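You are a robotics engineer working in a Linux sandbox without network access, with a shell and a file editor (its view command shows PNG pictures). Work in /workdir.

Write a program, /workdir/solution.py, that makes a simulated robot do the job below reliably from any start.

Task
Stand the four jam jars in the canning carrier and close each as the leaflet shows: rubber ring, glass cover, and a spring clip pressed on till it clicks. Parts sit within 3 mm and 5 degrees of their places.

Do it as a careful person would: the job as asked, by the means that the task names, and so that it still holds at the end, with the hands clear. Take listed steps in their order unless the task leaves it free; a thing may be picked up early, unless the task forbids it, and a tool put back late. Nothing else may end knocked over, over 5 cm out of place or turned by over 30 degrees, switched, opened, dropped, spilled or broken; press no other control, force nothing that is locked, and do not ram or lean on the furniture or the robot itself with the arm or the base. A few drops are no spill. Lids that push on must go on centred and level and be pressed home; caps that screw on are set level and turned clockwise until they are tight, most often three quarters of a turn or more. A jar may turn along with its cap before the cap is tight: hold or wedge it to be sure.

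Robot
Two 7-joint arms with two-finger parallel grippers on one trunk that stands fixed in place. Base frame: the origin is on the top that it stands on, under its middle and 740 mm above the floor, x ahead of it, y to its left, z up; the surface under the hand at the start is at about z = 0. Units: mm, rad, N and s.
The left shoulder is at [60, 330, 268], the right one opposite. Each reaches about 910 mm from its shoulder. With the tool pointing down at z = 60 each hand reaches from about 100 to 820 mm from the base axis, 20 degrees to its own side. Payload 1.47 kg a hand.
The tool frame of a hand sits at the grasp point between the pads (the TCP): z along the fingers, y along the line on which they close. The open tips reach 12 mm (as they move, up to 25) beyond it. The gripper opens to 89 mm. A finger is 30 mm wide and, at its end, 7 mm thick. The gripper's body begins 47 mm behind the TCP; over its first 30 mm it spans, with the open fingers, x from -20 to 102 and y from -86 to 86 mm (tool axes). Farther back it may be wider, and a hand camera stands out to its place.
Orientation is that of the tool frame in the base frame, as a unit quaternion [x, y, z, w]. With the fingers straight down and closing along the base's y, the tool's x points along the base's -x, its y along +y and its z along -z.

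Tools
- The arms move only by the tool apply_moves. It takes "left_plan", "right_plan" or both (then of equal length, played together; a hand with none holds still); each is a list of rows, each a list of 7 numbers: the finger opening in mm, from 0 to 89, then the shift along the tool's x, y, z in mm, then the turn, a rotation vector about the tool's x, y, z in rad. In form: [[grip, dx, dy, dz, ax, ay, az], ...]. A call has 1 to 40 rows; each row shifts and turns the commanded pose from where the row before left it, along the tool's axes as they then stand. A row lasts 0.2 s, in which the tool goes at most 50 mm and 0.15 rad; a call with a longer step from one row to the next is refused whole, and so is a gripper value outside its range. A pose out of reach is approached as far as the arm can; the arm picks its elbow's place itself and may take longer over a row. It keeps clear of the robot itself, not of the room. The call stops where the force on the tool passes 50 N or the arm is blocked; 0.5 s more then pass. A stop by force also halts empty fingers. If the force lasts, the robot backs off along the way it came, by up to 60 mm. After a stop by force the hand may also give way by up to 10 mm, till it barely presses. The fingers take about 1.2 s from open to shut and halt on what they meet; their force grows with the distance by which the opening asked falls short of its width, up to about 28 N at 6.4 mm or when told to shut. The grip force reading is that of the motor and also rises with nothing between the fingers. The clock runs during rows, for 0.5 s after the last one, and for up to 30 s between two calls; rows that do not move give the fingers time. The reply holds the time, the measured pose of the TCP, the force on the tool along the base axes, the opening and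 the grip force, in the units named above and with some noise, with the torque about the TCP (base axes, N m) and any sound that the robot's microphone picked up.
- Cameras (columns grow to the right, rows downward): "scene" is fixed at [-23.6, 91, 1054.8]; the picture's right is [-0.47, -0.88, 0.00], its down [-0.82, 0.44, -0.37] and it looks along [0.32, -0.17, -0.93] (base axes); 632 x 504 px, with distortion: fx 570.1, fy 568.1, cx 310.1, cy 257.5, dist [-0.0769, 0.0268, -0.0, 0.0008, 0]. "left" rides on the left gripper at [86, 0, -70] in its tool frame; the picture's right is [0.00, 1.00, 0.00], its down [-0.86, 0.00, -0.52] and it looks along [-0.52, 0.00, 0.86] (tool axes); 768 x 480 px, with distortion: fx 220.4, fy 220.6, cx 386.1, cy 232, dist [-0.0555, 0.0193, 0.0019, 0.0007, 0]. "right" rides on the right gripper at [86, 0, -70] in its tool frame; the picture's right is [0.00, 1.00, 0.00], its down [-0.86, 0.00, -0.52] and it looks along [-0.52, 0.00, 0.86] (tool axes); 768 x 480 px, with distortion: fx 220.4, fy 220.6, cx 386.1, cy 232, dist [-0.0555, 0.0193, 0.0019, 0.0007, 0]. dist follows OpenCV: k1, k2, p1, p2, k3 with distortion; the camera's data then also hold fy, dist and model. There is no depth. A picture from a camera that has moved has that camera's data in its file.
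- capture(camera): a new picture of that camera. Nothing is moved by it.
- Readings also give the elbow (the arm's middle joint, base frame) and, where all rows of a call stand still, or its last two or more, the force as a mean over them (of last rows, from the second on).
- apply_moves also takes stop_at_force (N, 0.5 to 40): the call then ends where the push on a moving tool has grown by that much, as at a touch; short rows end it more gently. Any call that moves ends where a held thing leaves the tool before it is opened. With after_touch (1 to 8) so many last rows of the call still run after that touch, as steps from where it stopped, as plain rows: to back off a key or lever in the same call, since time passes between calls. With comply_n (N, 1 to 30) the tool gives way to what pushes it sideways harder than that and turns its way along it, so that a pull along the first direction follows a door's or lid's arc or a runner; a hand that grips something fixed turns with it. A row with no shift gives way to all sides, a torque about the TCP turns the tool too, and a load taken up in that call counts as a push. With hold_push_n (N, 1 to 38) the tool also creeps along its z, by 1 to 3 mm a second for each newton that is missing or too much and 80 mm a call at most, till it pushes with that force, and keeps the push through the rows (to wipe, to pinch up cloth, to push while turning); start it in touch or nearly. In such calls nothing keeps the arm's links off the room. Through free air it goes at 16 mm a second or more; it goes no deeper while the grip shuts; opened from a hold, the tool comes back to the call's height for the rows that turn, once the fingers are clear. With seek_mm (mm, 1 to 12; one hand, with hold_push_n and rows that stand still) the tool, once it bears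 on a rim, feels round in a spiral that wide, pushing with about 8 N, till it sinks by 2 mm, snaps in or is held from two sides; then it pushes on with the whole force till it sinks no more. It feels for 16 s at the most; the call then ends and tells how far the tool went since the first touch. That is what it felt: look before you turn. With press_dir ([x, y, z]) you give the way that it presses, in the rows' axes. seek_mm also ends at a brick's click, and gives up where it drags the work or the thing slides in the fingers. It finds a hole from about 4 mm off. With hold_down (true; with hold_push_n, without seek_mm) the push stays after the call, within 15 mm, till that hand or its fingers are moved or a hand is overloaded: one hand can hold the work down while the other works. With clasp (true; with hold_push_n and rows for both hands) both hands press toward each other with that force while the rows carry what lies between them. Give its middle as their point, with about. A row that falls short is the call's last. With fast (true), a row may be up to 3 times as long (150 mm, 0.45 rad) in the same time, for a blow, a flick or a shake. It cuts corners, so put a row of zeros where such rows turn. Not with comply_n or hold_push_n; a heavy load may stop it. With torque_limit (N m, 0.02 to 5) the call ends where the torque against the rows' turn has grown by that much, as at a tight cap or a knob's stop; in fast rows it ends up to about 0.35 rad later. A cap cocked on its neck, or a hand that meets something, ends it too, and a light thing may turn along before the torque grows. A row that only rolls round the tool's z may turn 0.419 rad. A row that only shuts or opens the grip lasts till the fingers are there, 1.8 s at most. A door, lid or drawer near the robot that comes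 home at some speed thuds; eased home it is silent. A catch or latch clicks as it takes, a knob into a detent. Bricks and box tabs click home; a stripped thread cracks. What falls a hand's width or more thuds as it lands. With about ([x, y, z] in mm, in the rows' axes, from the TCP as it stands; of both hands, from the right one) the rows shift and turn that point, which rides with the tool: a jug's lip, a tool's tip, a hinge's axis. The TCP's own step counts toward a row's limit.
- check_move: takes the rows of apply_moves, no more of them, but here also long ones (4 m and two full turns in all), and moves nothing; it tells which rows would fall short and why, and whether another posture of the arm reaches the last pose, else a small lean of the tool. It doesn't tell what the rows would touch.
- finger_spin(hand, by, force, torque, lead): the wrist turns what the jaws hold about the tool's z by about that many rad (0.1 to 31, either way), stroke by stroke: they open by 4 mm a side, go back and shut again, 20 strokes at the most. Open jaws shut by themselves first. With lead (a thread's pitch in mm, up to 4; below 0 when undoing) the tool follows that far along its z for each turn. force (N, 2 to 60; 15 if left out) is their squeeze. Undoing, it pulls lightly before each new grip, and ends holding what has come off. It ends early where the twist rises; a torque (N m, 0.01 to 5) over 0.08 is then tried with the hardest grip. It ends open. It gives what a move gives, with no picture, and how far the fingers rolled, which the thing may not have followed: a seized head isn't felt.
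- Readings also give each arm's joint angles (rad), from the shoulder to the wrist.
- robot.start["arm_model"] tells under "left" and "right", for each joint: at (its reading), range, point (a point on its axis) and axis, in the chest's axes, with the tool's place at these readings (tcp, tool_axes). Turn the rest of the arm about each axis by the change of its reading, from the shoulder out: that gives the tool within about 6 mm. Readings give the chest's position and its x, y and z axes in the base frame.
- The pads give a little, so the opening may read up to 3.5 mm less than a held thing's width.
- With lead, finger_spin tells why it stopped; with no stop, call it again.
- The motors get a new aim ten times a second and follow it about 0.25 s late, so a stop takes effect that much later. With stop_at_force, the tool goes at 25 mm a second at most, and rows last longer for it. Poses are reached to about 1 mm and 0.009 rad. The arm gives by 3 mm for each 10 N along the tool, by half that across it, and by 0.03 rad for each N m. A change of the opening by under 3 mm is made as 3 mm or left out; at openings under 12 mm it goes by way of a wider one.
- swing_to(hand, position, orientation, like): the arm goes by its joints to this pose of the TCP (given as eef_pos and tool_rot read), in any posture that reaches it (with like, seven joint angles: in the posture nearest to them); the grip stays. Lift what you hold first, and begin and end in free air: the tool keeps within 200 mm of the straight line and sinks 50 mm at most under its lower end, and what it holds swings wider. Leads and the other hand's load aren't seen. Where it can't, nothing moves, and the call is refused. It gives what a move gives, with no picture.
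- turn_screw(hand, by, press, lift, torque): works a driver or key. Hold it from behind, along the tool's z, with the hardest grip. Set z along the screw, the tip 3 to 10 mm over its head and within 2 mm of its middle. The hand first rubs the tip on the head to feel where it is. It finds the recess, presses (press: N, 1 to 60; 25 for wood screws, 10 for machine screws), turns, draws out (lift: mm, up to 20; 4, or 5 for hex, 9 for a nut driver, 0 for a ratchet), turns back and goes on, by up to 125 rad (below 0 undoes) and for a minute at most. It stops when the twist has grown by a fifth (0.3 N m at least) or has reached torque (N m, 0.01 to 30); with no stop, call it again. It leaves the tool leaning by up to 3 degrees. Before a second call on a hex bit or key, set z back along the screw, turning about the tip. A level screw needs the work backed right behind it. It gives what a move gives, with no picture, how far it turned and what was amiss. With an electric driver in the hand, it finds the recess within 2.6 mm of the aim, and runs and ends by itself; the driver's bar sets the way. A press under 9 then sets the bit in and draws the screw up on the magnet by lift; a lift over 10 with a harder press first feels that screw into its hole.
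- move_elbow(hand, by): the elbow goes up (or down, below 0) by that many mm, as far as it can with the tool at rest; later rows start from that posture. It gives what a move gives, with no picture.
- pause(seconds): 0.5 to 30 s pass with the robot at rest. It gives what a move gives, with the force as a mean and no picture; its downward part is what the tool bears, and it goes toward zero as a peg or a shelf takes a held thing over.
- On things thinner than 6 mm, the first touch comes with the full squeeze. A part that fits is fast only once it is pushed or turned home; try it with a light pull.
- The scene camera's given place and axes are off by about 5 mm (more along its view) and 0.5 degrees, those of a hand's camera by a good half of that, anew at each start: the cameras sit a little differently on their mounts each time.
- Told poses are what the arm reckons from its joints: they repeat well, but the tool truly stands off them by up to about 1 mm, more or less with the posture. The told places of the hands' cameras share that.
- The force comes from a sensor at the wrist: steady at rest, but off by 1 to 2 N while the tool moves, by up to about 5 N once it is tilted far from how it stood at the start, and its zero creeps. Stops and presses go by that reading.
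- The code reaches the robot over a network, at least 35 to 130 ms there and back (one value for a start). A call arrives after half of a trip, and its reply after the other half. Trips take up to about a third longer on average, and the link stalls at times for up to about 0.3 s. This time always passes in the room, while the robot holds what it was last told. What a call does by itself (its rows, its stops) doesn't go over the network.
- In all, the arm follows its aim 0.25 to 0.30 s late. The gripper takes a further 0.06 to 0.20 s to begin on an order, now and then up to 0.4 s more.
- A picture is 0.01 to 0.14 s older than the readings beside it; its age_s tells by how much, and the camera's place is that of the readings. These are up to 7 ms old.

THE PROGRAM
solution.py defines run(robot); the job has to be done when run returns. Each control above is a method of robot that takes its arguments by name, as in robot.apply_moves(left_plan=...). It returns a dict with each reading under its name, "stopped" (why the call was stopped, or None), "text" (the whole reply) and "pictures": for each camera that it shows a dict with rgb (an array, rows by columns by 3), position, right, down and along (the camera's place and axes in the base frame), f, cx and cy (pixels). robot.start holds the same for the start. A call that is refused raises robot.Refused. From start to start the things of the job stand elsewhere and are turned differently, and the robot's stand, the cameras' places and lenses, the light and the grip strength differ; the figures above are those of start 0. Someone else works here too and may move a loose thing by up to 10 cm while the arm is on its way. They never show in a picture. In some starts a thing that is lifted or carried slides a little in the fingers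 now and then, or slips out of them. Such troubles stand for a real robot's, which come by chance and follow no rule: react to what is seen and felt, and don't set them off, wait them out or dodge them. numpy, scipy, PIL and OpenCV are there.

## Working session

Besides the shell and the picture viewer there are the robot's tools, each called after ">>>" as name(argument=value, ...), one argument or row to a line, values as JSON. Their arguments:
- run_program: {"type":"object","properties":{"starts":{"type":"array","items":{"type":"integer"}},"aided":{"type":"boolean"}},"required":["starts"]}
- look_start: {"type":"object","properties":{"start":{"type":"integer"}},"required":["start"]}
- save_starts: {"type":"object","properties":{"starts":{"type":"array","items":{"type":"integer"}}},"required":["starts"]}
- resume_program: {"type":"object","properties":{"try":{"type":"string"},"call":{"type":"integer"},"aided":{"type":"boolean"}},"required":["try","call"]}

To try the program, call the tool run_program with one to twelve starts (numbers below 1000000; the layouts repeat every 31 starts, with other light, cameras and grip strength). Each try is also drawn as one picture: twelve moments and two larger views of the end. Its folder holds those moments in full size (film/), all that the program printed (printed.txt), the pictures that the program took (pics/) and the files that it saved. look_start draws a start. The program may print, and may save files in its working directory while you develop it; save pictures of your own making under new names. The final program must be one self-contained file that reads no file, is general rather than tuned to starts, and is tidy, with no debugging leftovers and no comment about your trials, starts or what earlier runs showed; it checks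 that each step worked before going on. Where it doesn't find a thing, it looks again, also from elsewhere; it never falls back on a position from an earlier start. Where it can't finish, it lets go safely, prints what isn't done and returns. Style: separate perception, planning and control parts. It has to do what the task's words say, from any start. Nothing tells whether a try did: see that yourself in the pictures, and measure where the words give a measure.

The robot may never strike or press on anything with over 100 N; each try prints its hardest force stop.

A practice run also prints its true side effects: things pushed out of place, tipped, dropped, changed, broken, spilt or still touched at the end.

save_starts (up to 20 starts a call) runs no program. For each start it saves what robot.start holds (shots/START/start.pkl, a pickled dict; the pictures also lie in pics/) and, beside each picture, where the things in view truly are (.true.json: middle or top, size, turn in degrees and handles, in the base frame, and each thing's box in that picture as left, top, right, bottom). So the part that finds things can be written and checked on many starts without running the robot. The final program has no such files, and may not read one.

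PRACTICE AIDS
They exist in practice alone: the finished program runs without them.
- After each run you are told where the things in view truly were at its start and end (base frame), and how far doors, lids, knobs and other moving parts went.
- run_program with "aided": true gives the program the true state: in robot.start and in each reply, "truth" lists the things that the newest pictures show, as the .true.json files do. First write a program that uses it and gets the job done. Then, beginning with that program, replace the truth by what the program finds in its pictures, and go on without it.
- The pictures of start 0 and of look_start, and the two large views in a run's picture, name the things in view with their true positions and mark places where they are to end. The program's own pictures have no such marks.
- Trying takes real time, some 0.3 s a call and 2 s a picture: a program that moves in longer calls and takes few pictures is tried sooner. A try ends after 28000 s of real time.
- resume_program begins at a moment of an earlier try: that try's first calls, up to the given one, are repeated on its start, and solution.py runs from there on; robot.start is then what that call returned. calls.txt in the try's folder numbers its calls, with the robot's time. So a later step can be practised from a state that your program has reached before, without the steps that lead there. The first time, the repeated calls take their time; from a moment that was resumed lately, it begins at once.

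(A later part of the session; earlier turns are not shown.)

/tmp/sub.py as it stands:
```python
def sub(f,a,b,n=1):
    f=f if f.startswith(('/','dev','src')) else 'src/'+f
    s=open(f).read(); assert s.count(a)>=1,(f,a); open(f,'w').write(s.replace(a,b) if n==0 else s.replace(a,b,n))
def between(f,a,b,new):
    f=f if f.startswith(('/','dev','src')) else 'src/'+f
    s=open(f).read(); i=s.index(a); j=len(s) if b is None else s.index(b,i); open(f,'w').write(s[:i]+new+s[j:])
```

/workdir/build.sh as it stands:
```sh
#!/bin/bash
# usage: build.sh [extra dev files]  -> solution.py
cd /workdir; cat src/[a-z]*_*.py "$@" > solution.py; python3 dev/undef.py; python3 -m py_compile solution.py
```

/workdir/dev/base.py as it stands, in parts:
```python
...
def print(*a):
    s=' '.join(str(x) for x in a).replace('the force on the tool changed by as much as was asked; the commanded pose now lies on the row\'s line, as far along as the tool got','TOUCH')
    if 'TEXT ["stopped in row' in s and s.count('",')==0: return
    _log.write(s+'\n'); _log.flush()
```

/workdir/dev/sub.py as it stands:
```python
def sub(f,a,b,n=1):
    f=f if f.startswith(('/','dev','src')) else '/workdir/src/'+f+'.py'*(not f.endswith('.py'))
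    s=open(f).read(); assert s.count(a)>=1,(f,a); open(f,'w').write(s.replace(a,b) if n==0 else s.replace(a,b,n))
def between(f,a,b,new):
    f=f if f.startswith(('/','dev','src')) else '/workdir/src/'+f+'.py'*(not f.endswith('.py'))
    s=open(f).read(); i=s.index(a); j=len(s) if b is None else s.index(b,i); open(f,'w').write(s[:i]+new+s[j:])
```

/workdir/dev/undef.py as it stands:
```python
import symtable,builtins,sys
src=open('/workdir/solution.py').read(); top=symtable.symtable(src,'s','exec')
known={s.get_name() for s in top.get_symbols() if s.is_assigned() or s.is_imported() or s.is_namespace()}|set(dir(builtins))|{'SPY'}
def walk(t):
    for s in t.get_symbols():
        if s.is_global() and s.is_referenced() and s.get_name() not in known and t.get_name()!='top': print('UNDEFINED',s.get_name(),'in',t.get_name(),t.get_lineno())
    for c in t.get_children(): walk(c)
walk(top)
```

```bash
cd /workdir; cat src/a_geometry.py; sed -n 110,200p src/d1_views.py; cat src/d2_detect.py
```

```text
"""Stand four jam jars in the canning carrier and close each with ring, cover and clip.

The file has five parts: geometry, the robot's body, perception, planning and control.
Lengths are in mm; angles are in degrees, except for those of the joints.
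"""
import contextlib
import copy
import functools
import heapq
import itertools
from dataclasses import dataclass, field, replace

import cv2
import numpy as np
from scipy import ndimage
from scipy.optimize import least_squares
from scipy.spatial import ConvexHull, cKDTree
from scipy.spatial.transform import Rotation

# ======================================================================================
# Geometry: poses are 4 x 4 matrices; a part's frame lies in the middle of its underside
# ======================================================================================

inv = np.linalg.inv


def shift(x=0.0, y=0.0, z=0.0):
    pose = np.eye(4)
    pose[:3, 3] = x, y, z
    return pose


def _turn(degrees, i, j):
    c, s = np.cos(np.radians(degrees)), np.sin(np.radians(degrees))
    pose = np.eye(4)
    pose[i, i], pose[i, j], pose[j, i], pose[j, j] = c, -s, s, c
    return pose


def roll(degrees):
    return _turn(degrees, 1, 2)


def pitch(degrees):
    return _turn(degrees, 2, 0)


def spin(degrees):
    return _turn(degrees, 0, 1)


def rigid(position, rotation):
    pose = shift(*position)
    pose[:3, :3] = rotation.as_matrix()
    return pose


def carry(pose, points):
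    """Points given in the frame of a pose, or of each of several, in the outer frame."""
    return np.asarray(points, float) @ np.swapaxes(pose[..., :3, :3], -1, -2) + pose[..., None, :3, 3]


def heading(pose):
    return np.degrees(np.arctan2(pose[1, 0], pose[0, 0]))


def wrap(degrees, period=360):
    return (degrees + period / 2) % period - period / 2


def apart(a, b):
    """Distance between two poses as seen from above."""
    return float(np.hypot(*(a[:2, 3] - b[:2, 3])))


def misfit(a, b):
    """How far two upright poses are apart, and by how much their headings differ."""
    return apart(a, b), abs(wrap(heading(a) - heading(b)))


def beside(pose, x, y=0.0):
    """A pose moved on the level along its own x and y."""
    return shift(*spin(heading(pose))[:2, :2] @ (x, y)) @ pose


def circle(radius, z, count=72):
    angles = np.linspace(0, 2 * np.pi, count, endpoint=False)
    return np.c_[radius * np.cos(angles), radius * np.sin(angles), np.full(count, z)]


def along(corners, spacing=1.5):
    """Points spread along a line through the corners, and the line's direction at each."""
    corners = np.array(corners, float)
    points, directions = [], []
    for a, b in zip(corners, corners[1:]):
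        count = max(1, round(np.linalg.norm(b - a) / spacing))
        points += [a + (b - a) * (index + 0.5) / count for index in range(count)]
        directions += [(b - a) / np.linalg.norm(b - a)] * count
    return np.array(points), np.array(directions)


def balls_at(centres, radius):
    return np.c_[centres, np.full(len(centres), radius)]


def placed_balls(poses, balls):
    balls = np.asarray(balls, float)
    centres = carry(poses, balls[:, :3])
    return np.concatenate([centres, np.broadcast_to(balls[:, 3:], centres.shape[:-1] + (1,))], -1)


def ball_gaps(balls, others):
    """For each set of balls, its least distance from the other balls."""
    a, b = balls.astype(np.float32), np.swapaxes(others, -1, -2).astype(np.float32)
    squares = ((a[..., :3] ** 2).sum(-1, keepdims=True) + (b[..., :3, :] ** 2).sum(-2, keepdims=True)
               - 2 * a[..., :3] @ b[..., :3, :])
    return (np.sqrt(np.maximum(squares, 0)) - a[..., 3:] - b[..., 3:, :]).min((1, 2))


NO_BALLS = np.zeros((0, 4))
DOWNWARD = roll(180)  # fingers straight down, camera on the side of +x



def dot_image(view):
    return blur(view.brightness, 3) - blur(view.brightness, 1.3)


def dots(view):
    """The middles of small dark spots."""
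    image = dot_image(view)
    rows, columns = np.nonzero(((image == cv2.dilate(image, np.ones((5, 5)))) & (image > 0.04))[1:-1, 1:-1])
    rows, columns = rows + 1, columns + 1
    peak = image[rows, columns]

    def offset(before, after):
        return 0.5 * (before - after) / (before + after - 2 * peak - 1e-9)

    return np.c_[columns + offset(image[rows, columns - 1], image[rows, columns + 1]),
                 rows + offset(image[rows - 1, columns], image[rows + 1, columns])]


def open_holes(view, carrier):
    """Those holes of the carrier that no pocket's wall hides."""
    holes, eye = carry(carrier, HOLES), carry(inv(carrier), view.pose[None, :3, 3])[0]
    rises = np.linspace(0, POCKET_RIM - 5, 8)[:, None, None] / (eye[2] - HOLES[:, 2:])
    sight = (HOLES + rises * (eye - HOLES))[..., None, :2]
    from_wall = np.abs(np.linalg.norm(sight - POCKETS, axis=-1) - POCKET_RADIUS)
    return HOLES[(from_wall > 5).all((0, 2)) & view.sees(holes)]


def search_carrier(view, guess, reach, turns):
    """The pose near the guess at which most holes fall on dark spots."""
    side = np.arange(-100.0 - reach, 101 + reach)
    points = np.stack(np.broadcast_arrays(side[None], side[:, None], HOLES[0, 2]), -1) + guess[:3, 3]
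    spots = np.zeros(view.brightness.shape, np.float32)
    spots[tuple(np.round(dots(view)).astype(int).T[::-1])] = 1
    evidence = np.minimum(lookup(blur(spots, 1.5), view.project(points)), 0.05)
    best, count = (-1, None), 2 * reach + 1
    for turn in heading(guess) + np.asarray(turns):
        corners = np.round(carry(spin(turn), HOLES)[:, :2]).astype(int) + 100
        votes = sum(evidence[y:y + count, x:x + count] for x, y in corners)
        y, x = np.unravel_index(votes.argmax(), votes.shape)
        if votes[y, x] > best[0]:
            best = votes[y, x], shift(x - reach, y - reach) @ shift(*guess[:3, 3]) @ spin(turn)
    return best[1]


def match_holes(view, carrier, gate):
    """Holes of the carrier, and the dark spots in the picture that they go with."""
    holes, spots = open_holes(view, carrier), dots(view)
    distances, nearest = cKDTree(spots).query(view.project(carry(carrier, holes)))
    return holes[distances < gate], spots[nearest[distances < gate]]


def calibrate(views, guess):
    """Corrects the place of the camera that took the views; gives the carrier's pose, or None."""
    found = [search_carrier(view, guess, 22, range(60)) for view in views]
    counts = [len(match_holes(view, pose, 2.2)[0]) for view, pose in zip(views, found)]
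    start = found[int(np.argmax(counts))]
    usable = [(view, pose @ spin(60 * round((heading(start) - heading(pose)) / 60)))
              for view, pose, count in zip(views, found, counts)
              if count > 18 and abs(wrap(heading(pose) - heading(start), 60)) < 4]
    if len(usable) < 2:
        return None
    views, matches = [view for view, _ in usable], [match_holes(view, pose, 2.2) for view, pose in usable]

    def apply(values):
        views[0].camera.correction = rigid(values[:3], Rotation.from_rotvec(values[3:6], degrees=True))
        return start @ shift(*values[6:8]) @ spin(values[8])

    def errors(values):
        carrier = apply(values)
        misses = [(view.project(carry(carrier, holes)) - spots).ravel() for view, (holes, spots) in zip(views, matches)]
        return np.concatenate(misses + [values[:6] * [0.1, 0.1, 0.1, 1, 1, 1]])

    def share_found(values):
        carrier = apply(values)
        return min(len(match_holes(view, carrier, 1.2)[0]) / (len(open_holes(view, carrier)) + 1) for view in views)

    values = np.zeros(9)
    for gate in (1.5, 1.0, 1.0):
        values = least_squares(errors, values, loss="soft_l1", f_scale=0.4).x
        # The holes repeat every 60 degrees, but the pockets that hide some of them do not.
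        values = max((values + np.r_[np.zeros(8), turn] for turn in (0, 60, -60)), key=share_found)
        matches = [match_holes(view, apply(values), gate) for view in views]
    return apply(values) if share_found(values) > 0.45 else None


# ---- finding things: many views are laid over each other on a plane at the thing's height

JAM = (0.15, -1, 0.7)


@dataclass
class Mark:
    """How a kind of thing stands out: its colour at spots on it exceeds that at spots around it."""
    height: float
    colour: tuple  # weights of red, green and blue
    sides: list  # for each side of the thing, the spots on it and those around it
    turns: tuple
    least: float
    sure: float = np.inf  # how well the thing's outline must fit from afar to leave no doubt


def round_mark(height, colour, on, around, least, sure=np.inf):
    def quarter(radii, number):
        return np.vstack([circle(radius, 0, 48)[12 * number:12 * number + 12, :2] for radius in radii])
    return Mark(height, colour, [(quarter(on, side), quarter(around, side)) for side in range(4)], (0,), least, sure)


def lying_jar_mark():
    on = np.array([(x, y) for x in range(-28, 29, 4) for y in (-12, 0, 12)], float)
    beside_it, past_it = along([(-28, 40), (28, 40)])[0], along([(52, -15), (52, 15)])[0]
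    sides = [(on, way * around) for around in (beside_it, past_it) for way in (1, -1)]
    return Mark(35, JAM, sides, tuple(range(0, 180, 10)), 0.17)


def lying_clip_mark():
    sides = []
    for corners in ([(-3, 29), (-26, 29)], [(-26, 29), (-26, 11), (-35, 8), (-36, 0)]):
        points, directions = along(corners)
        aside = 11 * directions[:, ::-1] * [1, -1]
        sides += [(points * [1, side], np.vstack([points - aside, points + aside]) * [1, side]) for side in (1, -1)]
    return Mark(7, (-1, 0, 0.3), sides, tuple(range(0, 360, 10)), 0.05, 0.07)


def standing_clip_mark(height):
    sides = []
    for low, high in ((-27, -14), (14, 27)):
        points, _ = along([(0, low), (0, high)])
        sides.append((np.vstack([points + (x, 0) for x in (-3, 0, 3)]),
                      np.vstack([points + (x, 0) for x in (-17, 17)])))
    return Mark(height, (-1, 0, 1), sides, tuple(range(0, 180, 10)), 0.15)


# Kind, the height at which it stands, and its mark.
CARRIER_MARK = round_mark(5, (-1, 0, 1), (70, 80, 90), (108, 115), 0.15)
RING_MARK = round_mark(2, (1, -1, 0), (23, 25), (12, 36), 0.15, 0.16)
MARKS = [
    (JAR, 0, round_mark(70, JAM, (5, 10, 14), (30, 35), 0.15, 0.2)),
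    (LYING_JAR, 0, lying_jar_mark()),
    (RING, RACK_TOP, RING_MARK),
    (RING, 0, RING_MARK),
    (COVER, 0, round_mark(9, (-1, 1, 0), (12, 18, 22), (33, 37), 0.13, 0.12)),
    (LYING_CLIP, 0, lying_clip_mark()),
    (CLIP, 0, standing_clip_mark(28)),
    (UPTURNED_CLIP, 0, standing_clip_mark(10)),
]


class Chart:
    """A grid over a part of the bench."""
    STEP = 2.5

    def __init__(self, views, low, high):
        self.views, self.low = views, np.array(low, float)
        self.grid = np.stack(np.meshgrid(*(np.arange(a, b, self.STEP) for a, b in zip(low, high)), indexing="ij"), -1)

    def layer(self, height):
        """The colours on a plane, as they differ from the bench's; nearer views count for more."""
        points = np.dstack([self.grid, np.full(self.grid.shape[:2], height)]).astype(np.float32)
        total, weights = np.zeros(points.shape, np.float32), np.zeros(points.shape[:2], np.float32)
        for view in self.views:
            seen = view.sees(points)
            weight = (400 / np.linalg.norm(points[seen] - view.pose[:3, 3], axis=1)) ** 4
            total[seen] += weight[:, None] * (lookup(view.log, view.project(points[seen])) - view.camera.bench_colour)
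            weights[seen] += weight
        nearest_seen = ndimage.distance_transform_edt(weights == 0, return_distances=False, return_indices=True)
        return (total / np.maximum(weights, 1e-9)[..., None])[tuple(nearest_seen)]

    def kernel(self, on, around, turn):
        half = int(np.linalg.norm(around, axis=1).max() / self.STEP) + 2
        kernel = np.zeros((2 * half + 1, 2 * half + 1), np.float32)
        for spots, sign in ((on, 1), (around, -1)):
            cells = np.round(spots @ spin(turn)[:2, :2].T / self.STEP).astype(int) + half
            np.add.at(kernel, tuple(cells.T), sign / len(spots))
        return kernel

    def find(self, mark, count, base=0):
        """The poses at which all sides of the mark stand out best, each with its contrast."""
        image = blur(self.layer(base + mark.height) @ np.float32(mark.colour), 0.6)
        scores = np.array([np.min([cv2.filter2D(image, -1, self.kernel(on, around, turn))
                                   for on, around in mark.sides], 0) for turn in mark.turns])
        best, found = np.pad(scores.max(0)[12:-12, 12:-12], 12), []
        while len(found) < count and best.max() > mark.least:
            cell = np.unravel_index(best.argmax(), best.shape)
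            turn = mark.turns[scores[:, cell[0], cell[1]].argmax()]
            found.append((shift(*self.grid[cell], base) @ spin(turn), best[cell]))
            best[np.linalg.norm(self.grid - self.grid[cell], axis=2) < 45] = 0
        return found


def learn_bench_colour(views):
    """Notes the colour that the bench has in each camera that took the views."""
    points = np.array([(x, y, 0) for x in range(150, 500, 10) for y in range(-350, 351, 10)], float)
    for camera in {view.camera for view in views}:
        camera.bench_colour = np.median(np.vstack([lookup(view.log, view.project(points[view.sees(points)]))
                                                   for view in views if view.camera is camera]), 0)
```

```bash
cd /workdir; cat src/d3_outline.py src/d4_room.py
```

```text
# ---- measuring a part from near by: its outline is moved until it lies on the picture's edges

ORANGE, LIGHT_ORANGE, GREEN, GREY = (1, -1, 0), (1.3, -0.9, 0), (-1, 1, 0), (-0.6, 0, 1)
BRIGHT, DARK, DARK_JAM, ANY_COLOUR = (0.3, 0.4, 0.3), (-0.3, -0.4, -0.3), (-0.15, -1.2, 0.5), (0, 0, 0)


def edge(points, normals, colour, drop=0.0, line=False, smooth=False):
    """Rows of an outline: point, outward normal, colour of the inside, drop, smoothness and inset.

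    Where a wall faces the camera, its edge is seen at its foot, which lies lower by drop.
    A line has the colour on itself instead of on one side. A smooth wall has an edge only where the view grazes it.
    """
    normals = np.broadcast_to(normals, np.shape(points))
    return np.c_[points, normals, np.tile([*colour, drop, smooth, not line], (len(points), 1))]


def round_edge(radius, z, colour, drop=0.0, sense=1):
    return edge(circle(radius, z), sense * circle(1, 0), colour, drop)


def straight_edges(corners, colour, spacing=1.5, up=(0, 0, 1), **more):
    """Edges along the corners, with the part on their left as seen from above."""
    points, directions = along(corners, spacing)
    return edge(points, np.cross(directions, up), colour, **more)


def ring_outline(inner_colour, inner_drop):
    outer = round_edge(27.3, 3, ORANGE, drop=3)
    tab = straight_edges([(-27.5, 4.75, 3), (-35.5, 4.75, 3), (-35.5, -4.75, 3), (-27.5, -4.75, 3)], ORANGE, drop=3)
    return np.vstack([outer[outer[:, 0] > -26.6], round_edge(21.2, 3, inner_colour, inner_drop, sense=-1), tab, tab])


def lying_jar_outline():
    """The jam, which shows much better than the glass round it."""
    def rim(radius, z, slope=0):
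        normals = circle(np.cos(np.radians(slope)), np.sin(np.radians(slope)), 36)
        return edge(circle(radius, z, 36), normals, DARK_JAM, smooth=True)

    corners = [(24.2, 3.8, range(-90, 0, 10)), (24.2, 63, range(10, 50, 10)), (17, 69.3, range(50, 100, 10))]
    outline = np.vstack([rim(24.2, z) for z in range(6, 63, 3)]
                        + [rim(radius, z, slope) for radius, z, slopes in corners for slope in slopes])
    return np.c_[carry(JAR_LAID, outline[:, :3]), outline[:, 3:6] @ JAR_LAID[:3, :3].T, outline[:, 6:]]


def lying_clip_outline():
    corners = carry(CLIP_LAID @ shift(7), CLIP_PROFILE)
    return np.vstack([straight_edges(way, GREY, line=True) for way in (corners, corners[::-1])])


def clip_outline(pose):
    shoulder = [(7, 13, 27.3), (7, 29.5, 27.3), (-7, 29.5, 27.3), (-7, 13, 27.3)]
    foot = [(7, 30.5, 0), (-7, 30.5, 0)]
    leg, _ = along([(7, 29.2, 6), (7, 29.2, 26)])
    half = np.vstack([straight_edges(shoulder, ANY_COLOUR), straight_edges(foot, ANY_COLOUR),
                      straight_edges([(7, -8, 36.6), (7, 8, 36.6)], ANY_COLOUR),
                      edge(leg, (0, 1, 0), ANY_COLOUR), edge(leg * [-1, 1, 1], (0, 1, 0), ANY_COLOUR)])
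    return np.vstack([edge(carry(side, half[:, :3]), half[:, 3:6] @ side[:3, :3].T, ANY_COLOUR)
                      for side in (pose, pose @ spin(180))])


def carrier_outline():
    holes = [edge(hole + circle(2.2, 0, 4), circle(1, 0, 4), DARK) for hole in HOLES]
    rims = [edge(circle(POCKET_RADIUS, POCKET_RIM) + (x, y, 0), sense * circle(1, 0), BRIGHT, line=True)
            for x, y in POCKETS for sense in (1, -1)]
    return np.vstack(holes + rims + [round_edge(97.5, 5.8, GREY, drop=5.8)])


JAR_MOUTH = round_edge(18, 74.7, ANY_COLOUR, drop=4.7, sense=-1)
JAR_TOP = np.vstack([JAR_MOUTH, round_edge(20.6, 74.3, ANY_COLOUR, drop=5.5), round_edge(27, 68.2, ANY_COLOUR, drop=2)])
OUTLINES = {
    CARRIER: carrier_outline(),
    JAR: np.vstack([JAR_TOP, round_edge(27, 68.2, ANY_COLOUR, drop=65.5)]),
    LYING_JAR: lying_jar_outline(),
    RING: ring_outline(ORANGE, 3),
    COVER: np.vstack([round_edge(27.5, 11.1, GREEN), round_edge(27.5, 11.1, GREEN, drop=11)]),
    LYING_CLIP: lying_clip_outline(),
    CLIP: clip_outline(np.eye(4)),
    UPTURNED_CLIP: clip_outline(shift(z=0.6) @ CLIP_UPTURNED),
}
OUTLINES[UPTURNED_COVER] = OUTLINES[COVER]
# In the carrier, a pocket hides the foot of a jar, the jar's dark neck stands in the ring, and the ring shows through
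# the cover.
SEATED_OUTLINES = {**OUTLINES, JAR: JAR_TOP, RING: ring_outline(LIGHT_ORANGE, -2.5),
                   COVER: round_edge(26.5, 12.8, (-0.6, 1.2, -0.3))}


def nudges(steps):
    """Small poses from rows of three shifts and three turns."""
    poses = np.tile(np.eye(4), (len(steps), 1, 1))
    poses[:, :3, :3] = Rotation.from_rotvec(steps[:, 3:], degrees=True).as_matrix()
    poses[:, :3, 3] = steps[:, :3]
    return poses


def lattice(counts):
    return np.stack(np.meshgrid(*(np.arange(-count, count + 1) for count in counts)), -1).reshape(-1, len(counts))


class Gauge:
    """Tells how well an outline near a pose lies on the edges of a view, seen at a given width."""

    def __init__(self, view, outline, pose, width):
        eye = carry(inv(pose), view.pose[None, :3, 3])[0]
        rays = eye - outline[:, :3]
        facing = (rays * outline[:, 3:6]).sum(1) / np.linalg.norm(rays, axis=1)
        outline = np.c_[outline[:, :2], outline[:, 2] - outline[:, 9] * (facing > 0), outline[:, 3:]]
        outline = outline[outline[:, 10] * np.abs(facing) < 0.09]
        points, normals, inset = outline[:, :3], outline[:, 3:6], outline[:, 11:]
        inner, outer = points - width * inset * normals, points + width * (2 - inset) * normals
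        seen = view.sees(carry(pose, inner)) & view.sees(carry(pose, outer))
        self.view, self.share_seen, self.is_line = view, seen.mean(), inset[seen, 0] == 0
        self.inner, self.outer, self.colours = inner[seen], outer[seen], outline[seen, 6:9].astype(np.float32)
        self.image = blur(view.log, max(0.6, 0.5 * width * view.camera.focus[0] / np.linalg.norm(eye)))

    def contrasts(self, poses, colour_blind=False):
        inner, outer = (lookup(self.image, self.view.project(carry(poses, spots)))
                        for spots in (self.inner, self.outer))
        step = inner - outer
        coloured = self.colours.any(1) & (self.is_line | (not colour_blind))
        contrast = np.where(coloured, (step * self.colours).sum(-1), 0.6 * np.linalg.norm(step, axis=-1))
        return contrast / (np.abs(contrast) + 0.3)


def fit(views, outline, guess, leeway):
    """The pose near the guess that suits the views best, and how well it does, from 0 to 1.

    The leeway is given for the three shifts and the three turns, in the axes of the guess.
    """
    leeway = np.array(leeway, float)
    scale = np.repeat([1, np.degrees(1 / np.hypot(*outline[:, :2].T).mean())], 3)

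    def judge_near(step, width, colour_blind=False):
        gauges = [Gauge(view, outline, guess @ nudges(step[None])[0], width) for view in views]
        gauges = [gauge for gauge in gauges if gauge.share_seen > 0.15]

        def judge(steps):
            contrasts = [gauge.contrasts(guess @ nudges(steps), colour_blind) for gauge in gauges]
            strain = ((steps / np.maximum(leeway, 1e-6)) ** 2).sum(1)
            return (np.hstack(contrasts).mean(1) if gauges else 0) - 0.02 * strain
        return judge

    def climb(step, judge, strides):
        for stride in strides:
            for _ in range(8):
                steps = np.clip(step + lattice((leeway > 0).astype(int)) * stride * scale, -leeway, leeway)
                scores = judge(steps)
                if scores.max() <= scores[len(steps) // 2]:
                    break
                step = steps[scores.argmax()]
        return step, scores.max()

    def summit(step):
        step, _ = climb(step, judge_near(step, 1.6), [0.8])
        return climb(step, judge_near(step, 0.9), [0.5, 0.25])

    starts = [np.zeros(6)]
    if leeway[:3].max() > 3:
        steps = np.clip(lattice(np.ceil(leeway / scale / 2.5).astype(int)) * 2.5 * scale, -leeway, leeway)
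        scores = judge_near(starts[0], 2.5)(steps)
        for _ in range(2):
            starts.append(steps[scores.argmax()])
            scores[np.abs((steps - starts[-1]) / scale).max(1) < 3] = -1
    step, score = max(map(summit, starts), key=lambda found: found[1])
    # Colours tell which edge is meant; where exactly it lies is told better by its whole contrast.
    step, _ = climb(step, judge_near(step, 0.6, colour_blind=True), [0.1])
    return guess @ nudges(step[None])[0], float(score)



# ---- the room: what the arms have to keep away from besides the parts

class Fence:
    """Until the room has been seen, the arms keep to about the width that they take up at rest."""
    balls = NO_BALLS

    def __init__(self, resting_balls):
        y, radius = resting_balls[:, 1], resting_balls[:, 3]
        self.left, self.right = max(492, (y + radius).max() + 40), min(-492, (y - radius).min() - 40)

    def gaps(self, balls):
        return np.minimum(self.left - balls[..., 1], balls[..., 1] - self.right) - balls[..., 3]


class Backdrop:
    """The leaflet that leans at the back of the bench, and the wall behind it."""
    LEAN, HALF_WIDTH, TOP, WALL = np.radians(28.5), 210, 265, 262

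    def __init__(self, foot):
        self.foot = foot  # the middle of the leaflet's lower edge, with x toward the wall
        sheet = [(0, y, z) for y in range(6 - self.HALF_WIDTH, self.HALF_WIDTH, 12) for z in range(6, 300, 12)]
        self.balls = placed_balls(foot @ pitch(np.degrees(self.LEAN)), balls_at(sheet, 8))

    def gaps(self, balls):
        x, y, z = np.moveaxis(carry(inv(self.foot), balls[..., :3]), -1, 0)
        before = z * np.sin(self.LEAN) - x * np.cos(self.LEAN)
        leaflet = np.max([before, np.abs(y) - self.HALF_WIDTH, z - self.TOP], 0)
        return np.minimum(leaflet, self.WALL - x) - balls[..., 3]


def keypoints(view):
    """The camera's place, and the ray and the description of each striking spot in the view."""
    image = np.clip(128 + 150 * (view.brightness - blur(view.brightness, 12)), 0, 255).astype(np.uint8)
    open_view = cv2.resize((view.free_depth > 5000).astype(np.uint8), image.shape[::-1])
    spots, looks = cv2.SIFT_create(1200, contrastThreshold=0.03).detectAndCompute(image, open_view)
    rays = view.camera.rays(np.array([spot.pt for spot in spots])) @ view.pose[:3, :3].T
    return view.pose[:3, 3], rays, looks / np.linalg.norm(looks, axis=1, keepdims=True)


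def stereo_points(views):
    """Points in space at which two views show the same spot."""
    points = []
    for (eye, rays, looks), (eye_2, rays_2, looks_2) in itertools.combinations(map(keypoints, views), 2):
        unlike = 1 - looks @ looks_2.T
        partner, least = unlike.argmin(1), np.sort(unlike, 1)[:, :2]
        sure = (least[:, 0] < 0.8 * least[:, 1]) & (unlike.argmin(0)[partner] == np.arange(len(partner)))
        rays, rays_2, base = rays[sure], rays_2[partner[sure]], eye_2 - eye
        across = np.cross(rays, rays_2)
        sine = np.linalg.norm(across, axis=1) + 1e-6
        depth = (np.cross(base, rays_2) * across).sum(1) / sine ** 2
        meet = (sine > 0.14) & (depth > 100) & (depth < 1000) & (np.abs(across @ base) < 10 * sine)
        points.append((eye + depth[:, None] * rays)[meet])
    return np.vstack(points)


def find_backdrop(views):
    """Finds the leaflet as the leaning plane that holds the most points; None if there is none."""
    points = stereo_points(views)
    points = points[(points[:, 2] > 25) & (points[:, 2] < Backdrop.TOP)]
    best = np.zeros((0, 3)), 0
    for turn in range(-180, 180):
        local = carry(spin(-turn), points)
        local[:, 0] -= local[:, 2] * np.tan(Backdrop.LEAN)
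        crowd = ndimage.gaussian_filter1d(np.histogram(local[:, 0], np.arange(0, 1200))[0].astype(float), 6)
        on_plane = local[np.abs(local[:, 0] - crowd.argmax()) < 8]
        if len(on_plane) > len(best[0]):
            best = on_plane, turn
    on_plane, turn = best
    if len(on_plane) < 40:
        return None
    foot = spin(turn) @ shift(np.median(on_plane[:, 0]), np.percentile(on_plane[:, 1], [3, 97]).mean())
    upward, half = np.array([np.sin(Backdrop.LEAN), 0, np.cos(Backdrop.LEAN)]), np.array([0, Backdrop.HALF_WIDTH, 0])
    border = straight_edges([half + 200 * upward, half, -half, 200 * upward - half], ANY_COLOUR, 10,
                            np.cross(upward, (0, 1, 0)))
    return Backdrop(fit(views, border, foot, (24, 60, 0, 0, 0, 4))[0])
```

```bash
cd /workdir; cat > /tmp/e3.py <<'EOF'
exec(open('/workdir/dev/sub.py').read())
sub('a_geometry','''The file has five parts: geometry, the robot's body, perception, planning and control.
''','''After geometry and the models of the robot and the parts come perception, planning, control and the job itself.
''')
EOF
python3 /tmp/e3.py; ./build.sh; python3 - <<'EOF'
import re
s=open('/workdir/solution.py').read().split('\n')
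run=0
for i,l in enumerate(s):
    if l=='' : run+=1; continue
    if run>2: print('blank',run,i+1,l[:60])
    if (l.startswith('# ====') and not s[i-1].startswith('#') or l.startswith('# ----')) and run!=2: print('hdr',run,i+1,s[i+1][:50],l[:40])
    if (l.startswith('def ') or l.startswith('class ') or l.startswith('@')) and run!=2 and not s[i-1].startswith(('@','#')): print('def',run,i+1,l[:50])
    if l!=l.rstrip(): print('trail',i+1)
    run=0
EOF
grep -n "print\|open(\|import \|truth\|DEBUG" solution.py
```

```text
hdr 1 20 # Geometry: poses are 4 x 4 matrices; a part's fra # ======================================
hdr 1 239 # The parts: sizes, and the ways to hold them # ======================================
def 1 243 @dataclass(eq=False)
hdr 1 413 # Perception # ======================================
def 1 417 def told_pose(picture):
blank 3 889 # ---- the room: what the arms have to keep away from beside
hdr 3 889  # ---- the room: what the arms have to k
def 1 891 class Fence:
hdr 1 1240 # Planning # ======================================
hdr 1 1696 # Control # ======================================
blank 3 1946 # ==========================================================
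hdr 3 1946 # The job # ======================================
6:import contextlib
7:import copy
8:import functools
9:import heapq
10:import itertools
11:from dataclasses import dataclass, field, replace
13:import cv2
14:import numpy as np
15:from scipy import ndimage
16:from scipy.optimize import least_squares
17:from scipy.spatial import ConvexHull, cKDTree
18:from scipy.spatial.transform import Rotation
2378:        print(f"Not done, because {trouble}. Not in place: {missing or 'nothing'}.")
```

```bash
cd /workdir; python3 - <<'EOF'
import glob,re
for f in sorted(glob.glob('src/[a-z]*_*.py')):
    s=open(f).read().strip('\n')+'\n'
    if not f.endswith('a_geometry.py'): s='\n\n'+s
    s=re.sub(r'(# =+\n|# ---- [^\n]*\n)\n(?=def |class |@)',r'\1\n\n',s)
    s=re.sub(r'(import Rotation\n)\n(?=# ===)',r'\1\n\n',s)
    open(f,'w').write(s)
EOF
./build.sh; python3 dev/lint.py; wc -l solution.py; md5sum solution.py; rm -rf /tmp/src_041; cp -r src /tmp/src_041; cp solution.py /tmp/solution_041.py; grep -n -B2 -A4 '^# ====' solution.py | sed -n 1,50p
```

```text
unused run
2385 solution.py
fe88317b8cfc2d14ae5eca978ed6268b  solution.py
19-
20-
21:# ======================================================================================
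22-# Geometry: poses are 4 x 4 matrices; a part's frame lies in the middle of its underside
23:# ======================================================================================
24-
25-inv = np.linalg.inv
26-
27-
--
123-
124-
125:# ======================================================================================
126-# The robot's body: kinematics and shape
127:# ======================================================================================
128-
129-HANDS = ("left", "right")
130-FINGER_HALF_WIDTH = 15
131-WRIST_BEHIND = 247
--
239-
240-
241:# ======================================================================================
242-# The parts: sizes, and the ways to hold them
243:# ======================================================================================
244-
245-
246-@dataclass(eq=False)
247-class Kind:
--
415-
416-
417:# ======================================================================================
418-# Perception
419:# ======================================================================================
420-
421-
422-def told_pose(picture):
423-    axes = np.transpose([picture["right"], picture["down"], picture["along"]])
--
1244-
1245-
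1246:# ======================================================================================
1247-# Planning
1248:# ======================================================================================
1249-
1250-TRANSIT_MARGIN = 15
1251-
1252-
--
```

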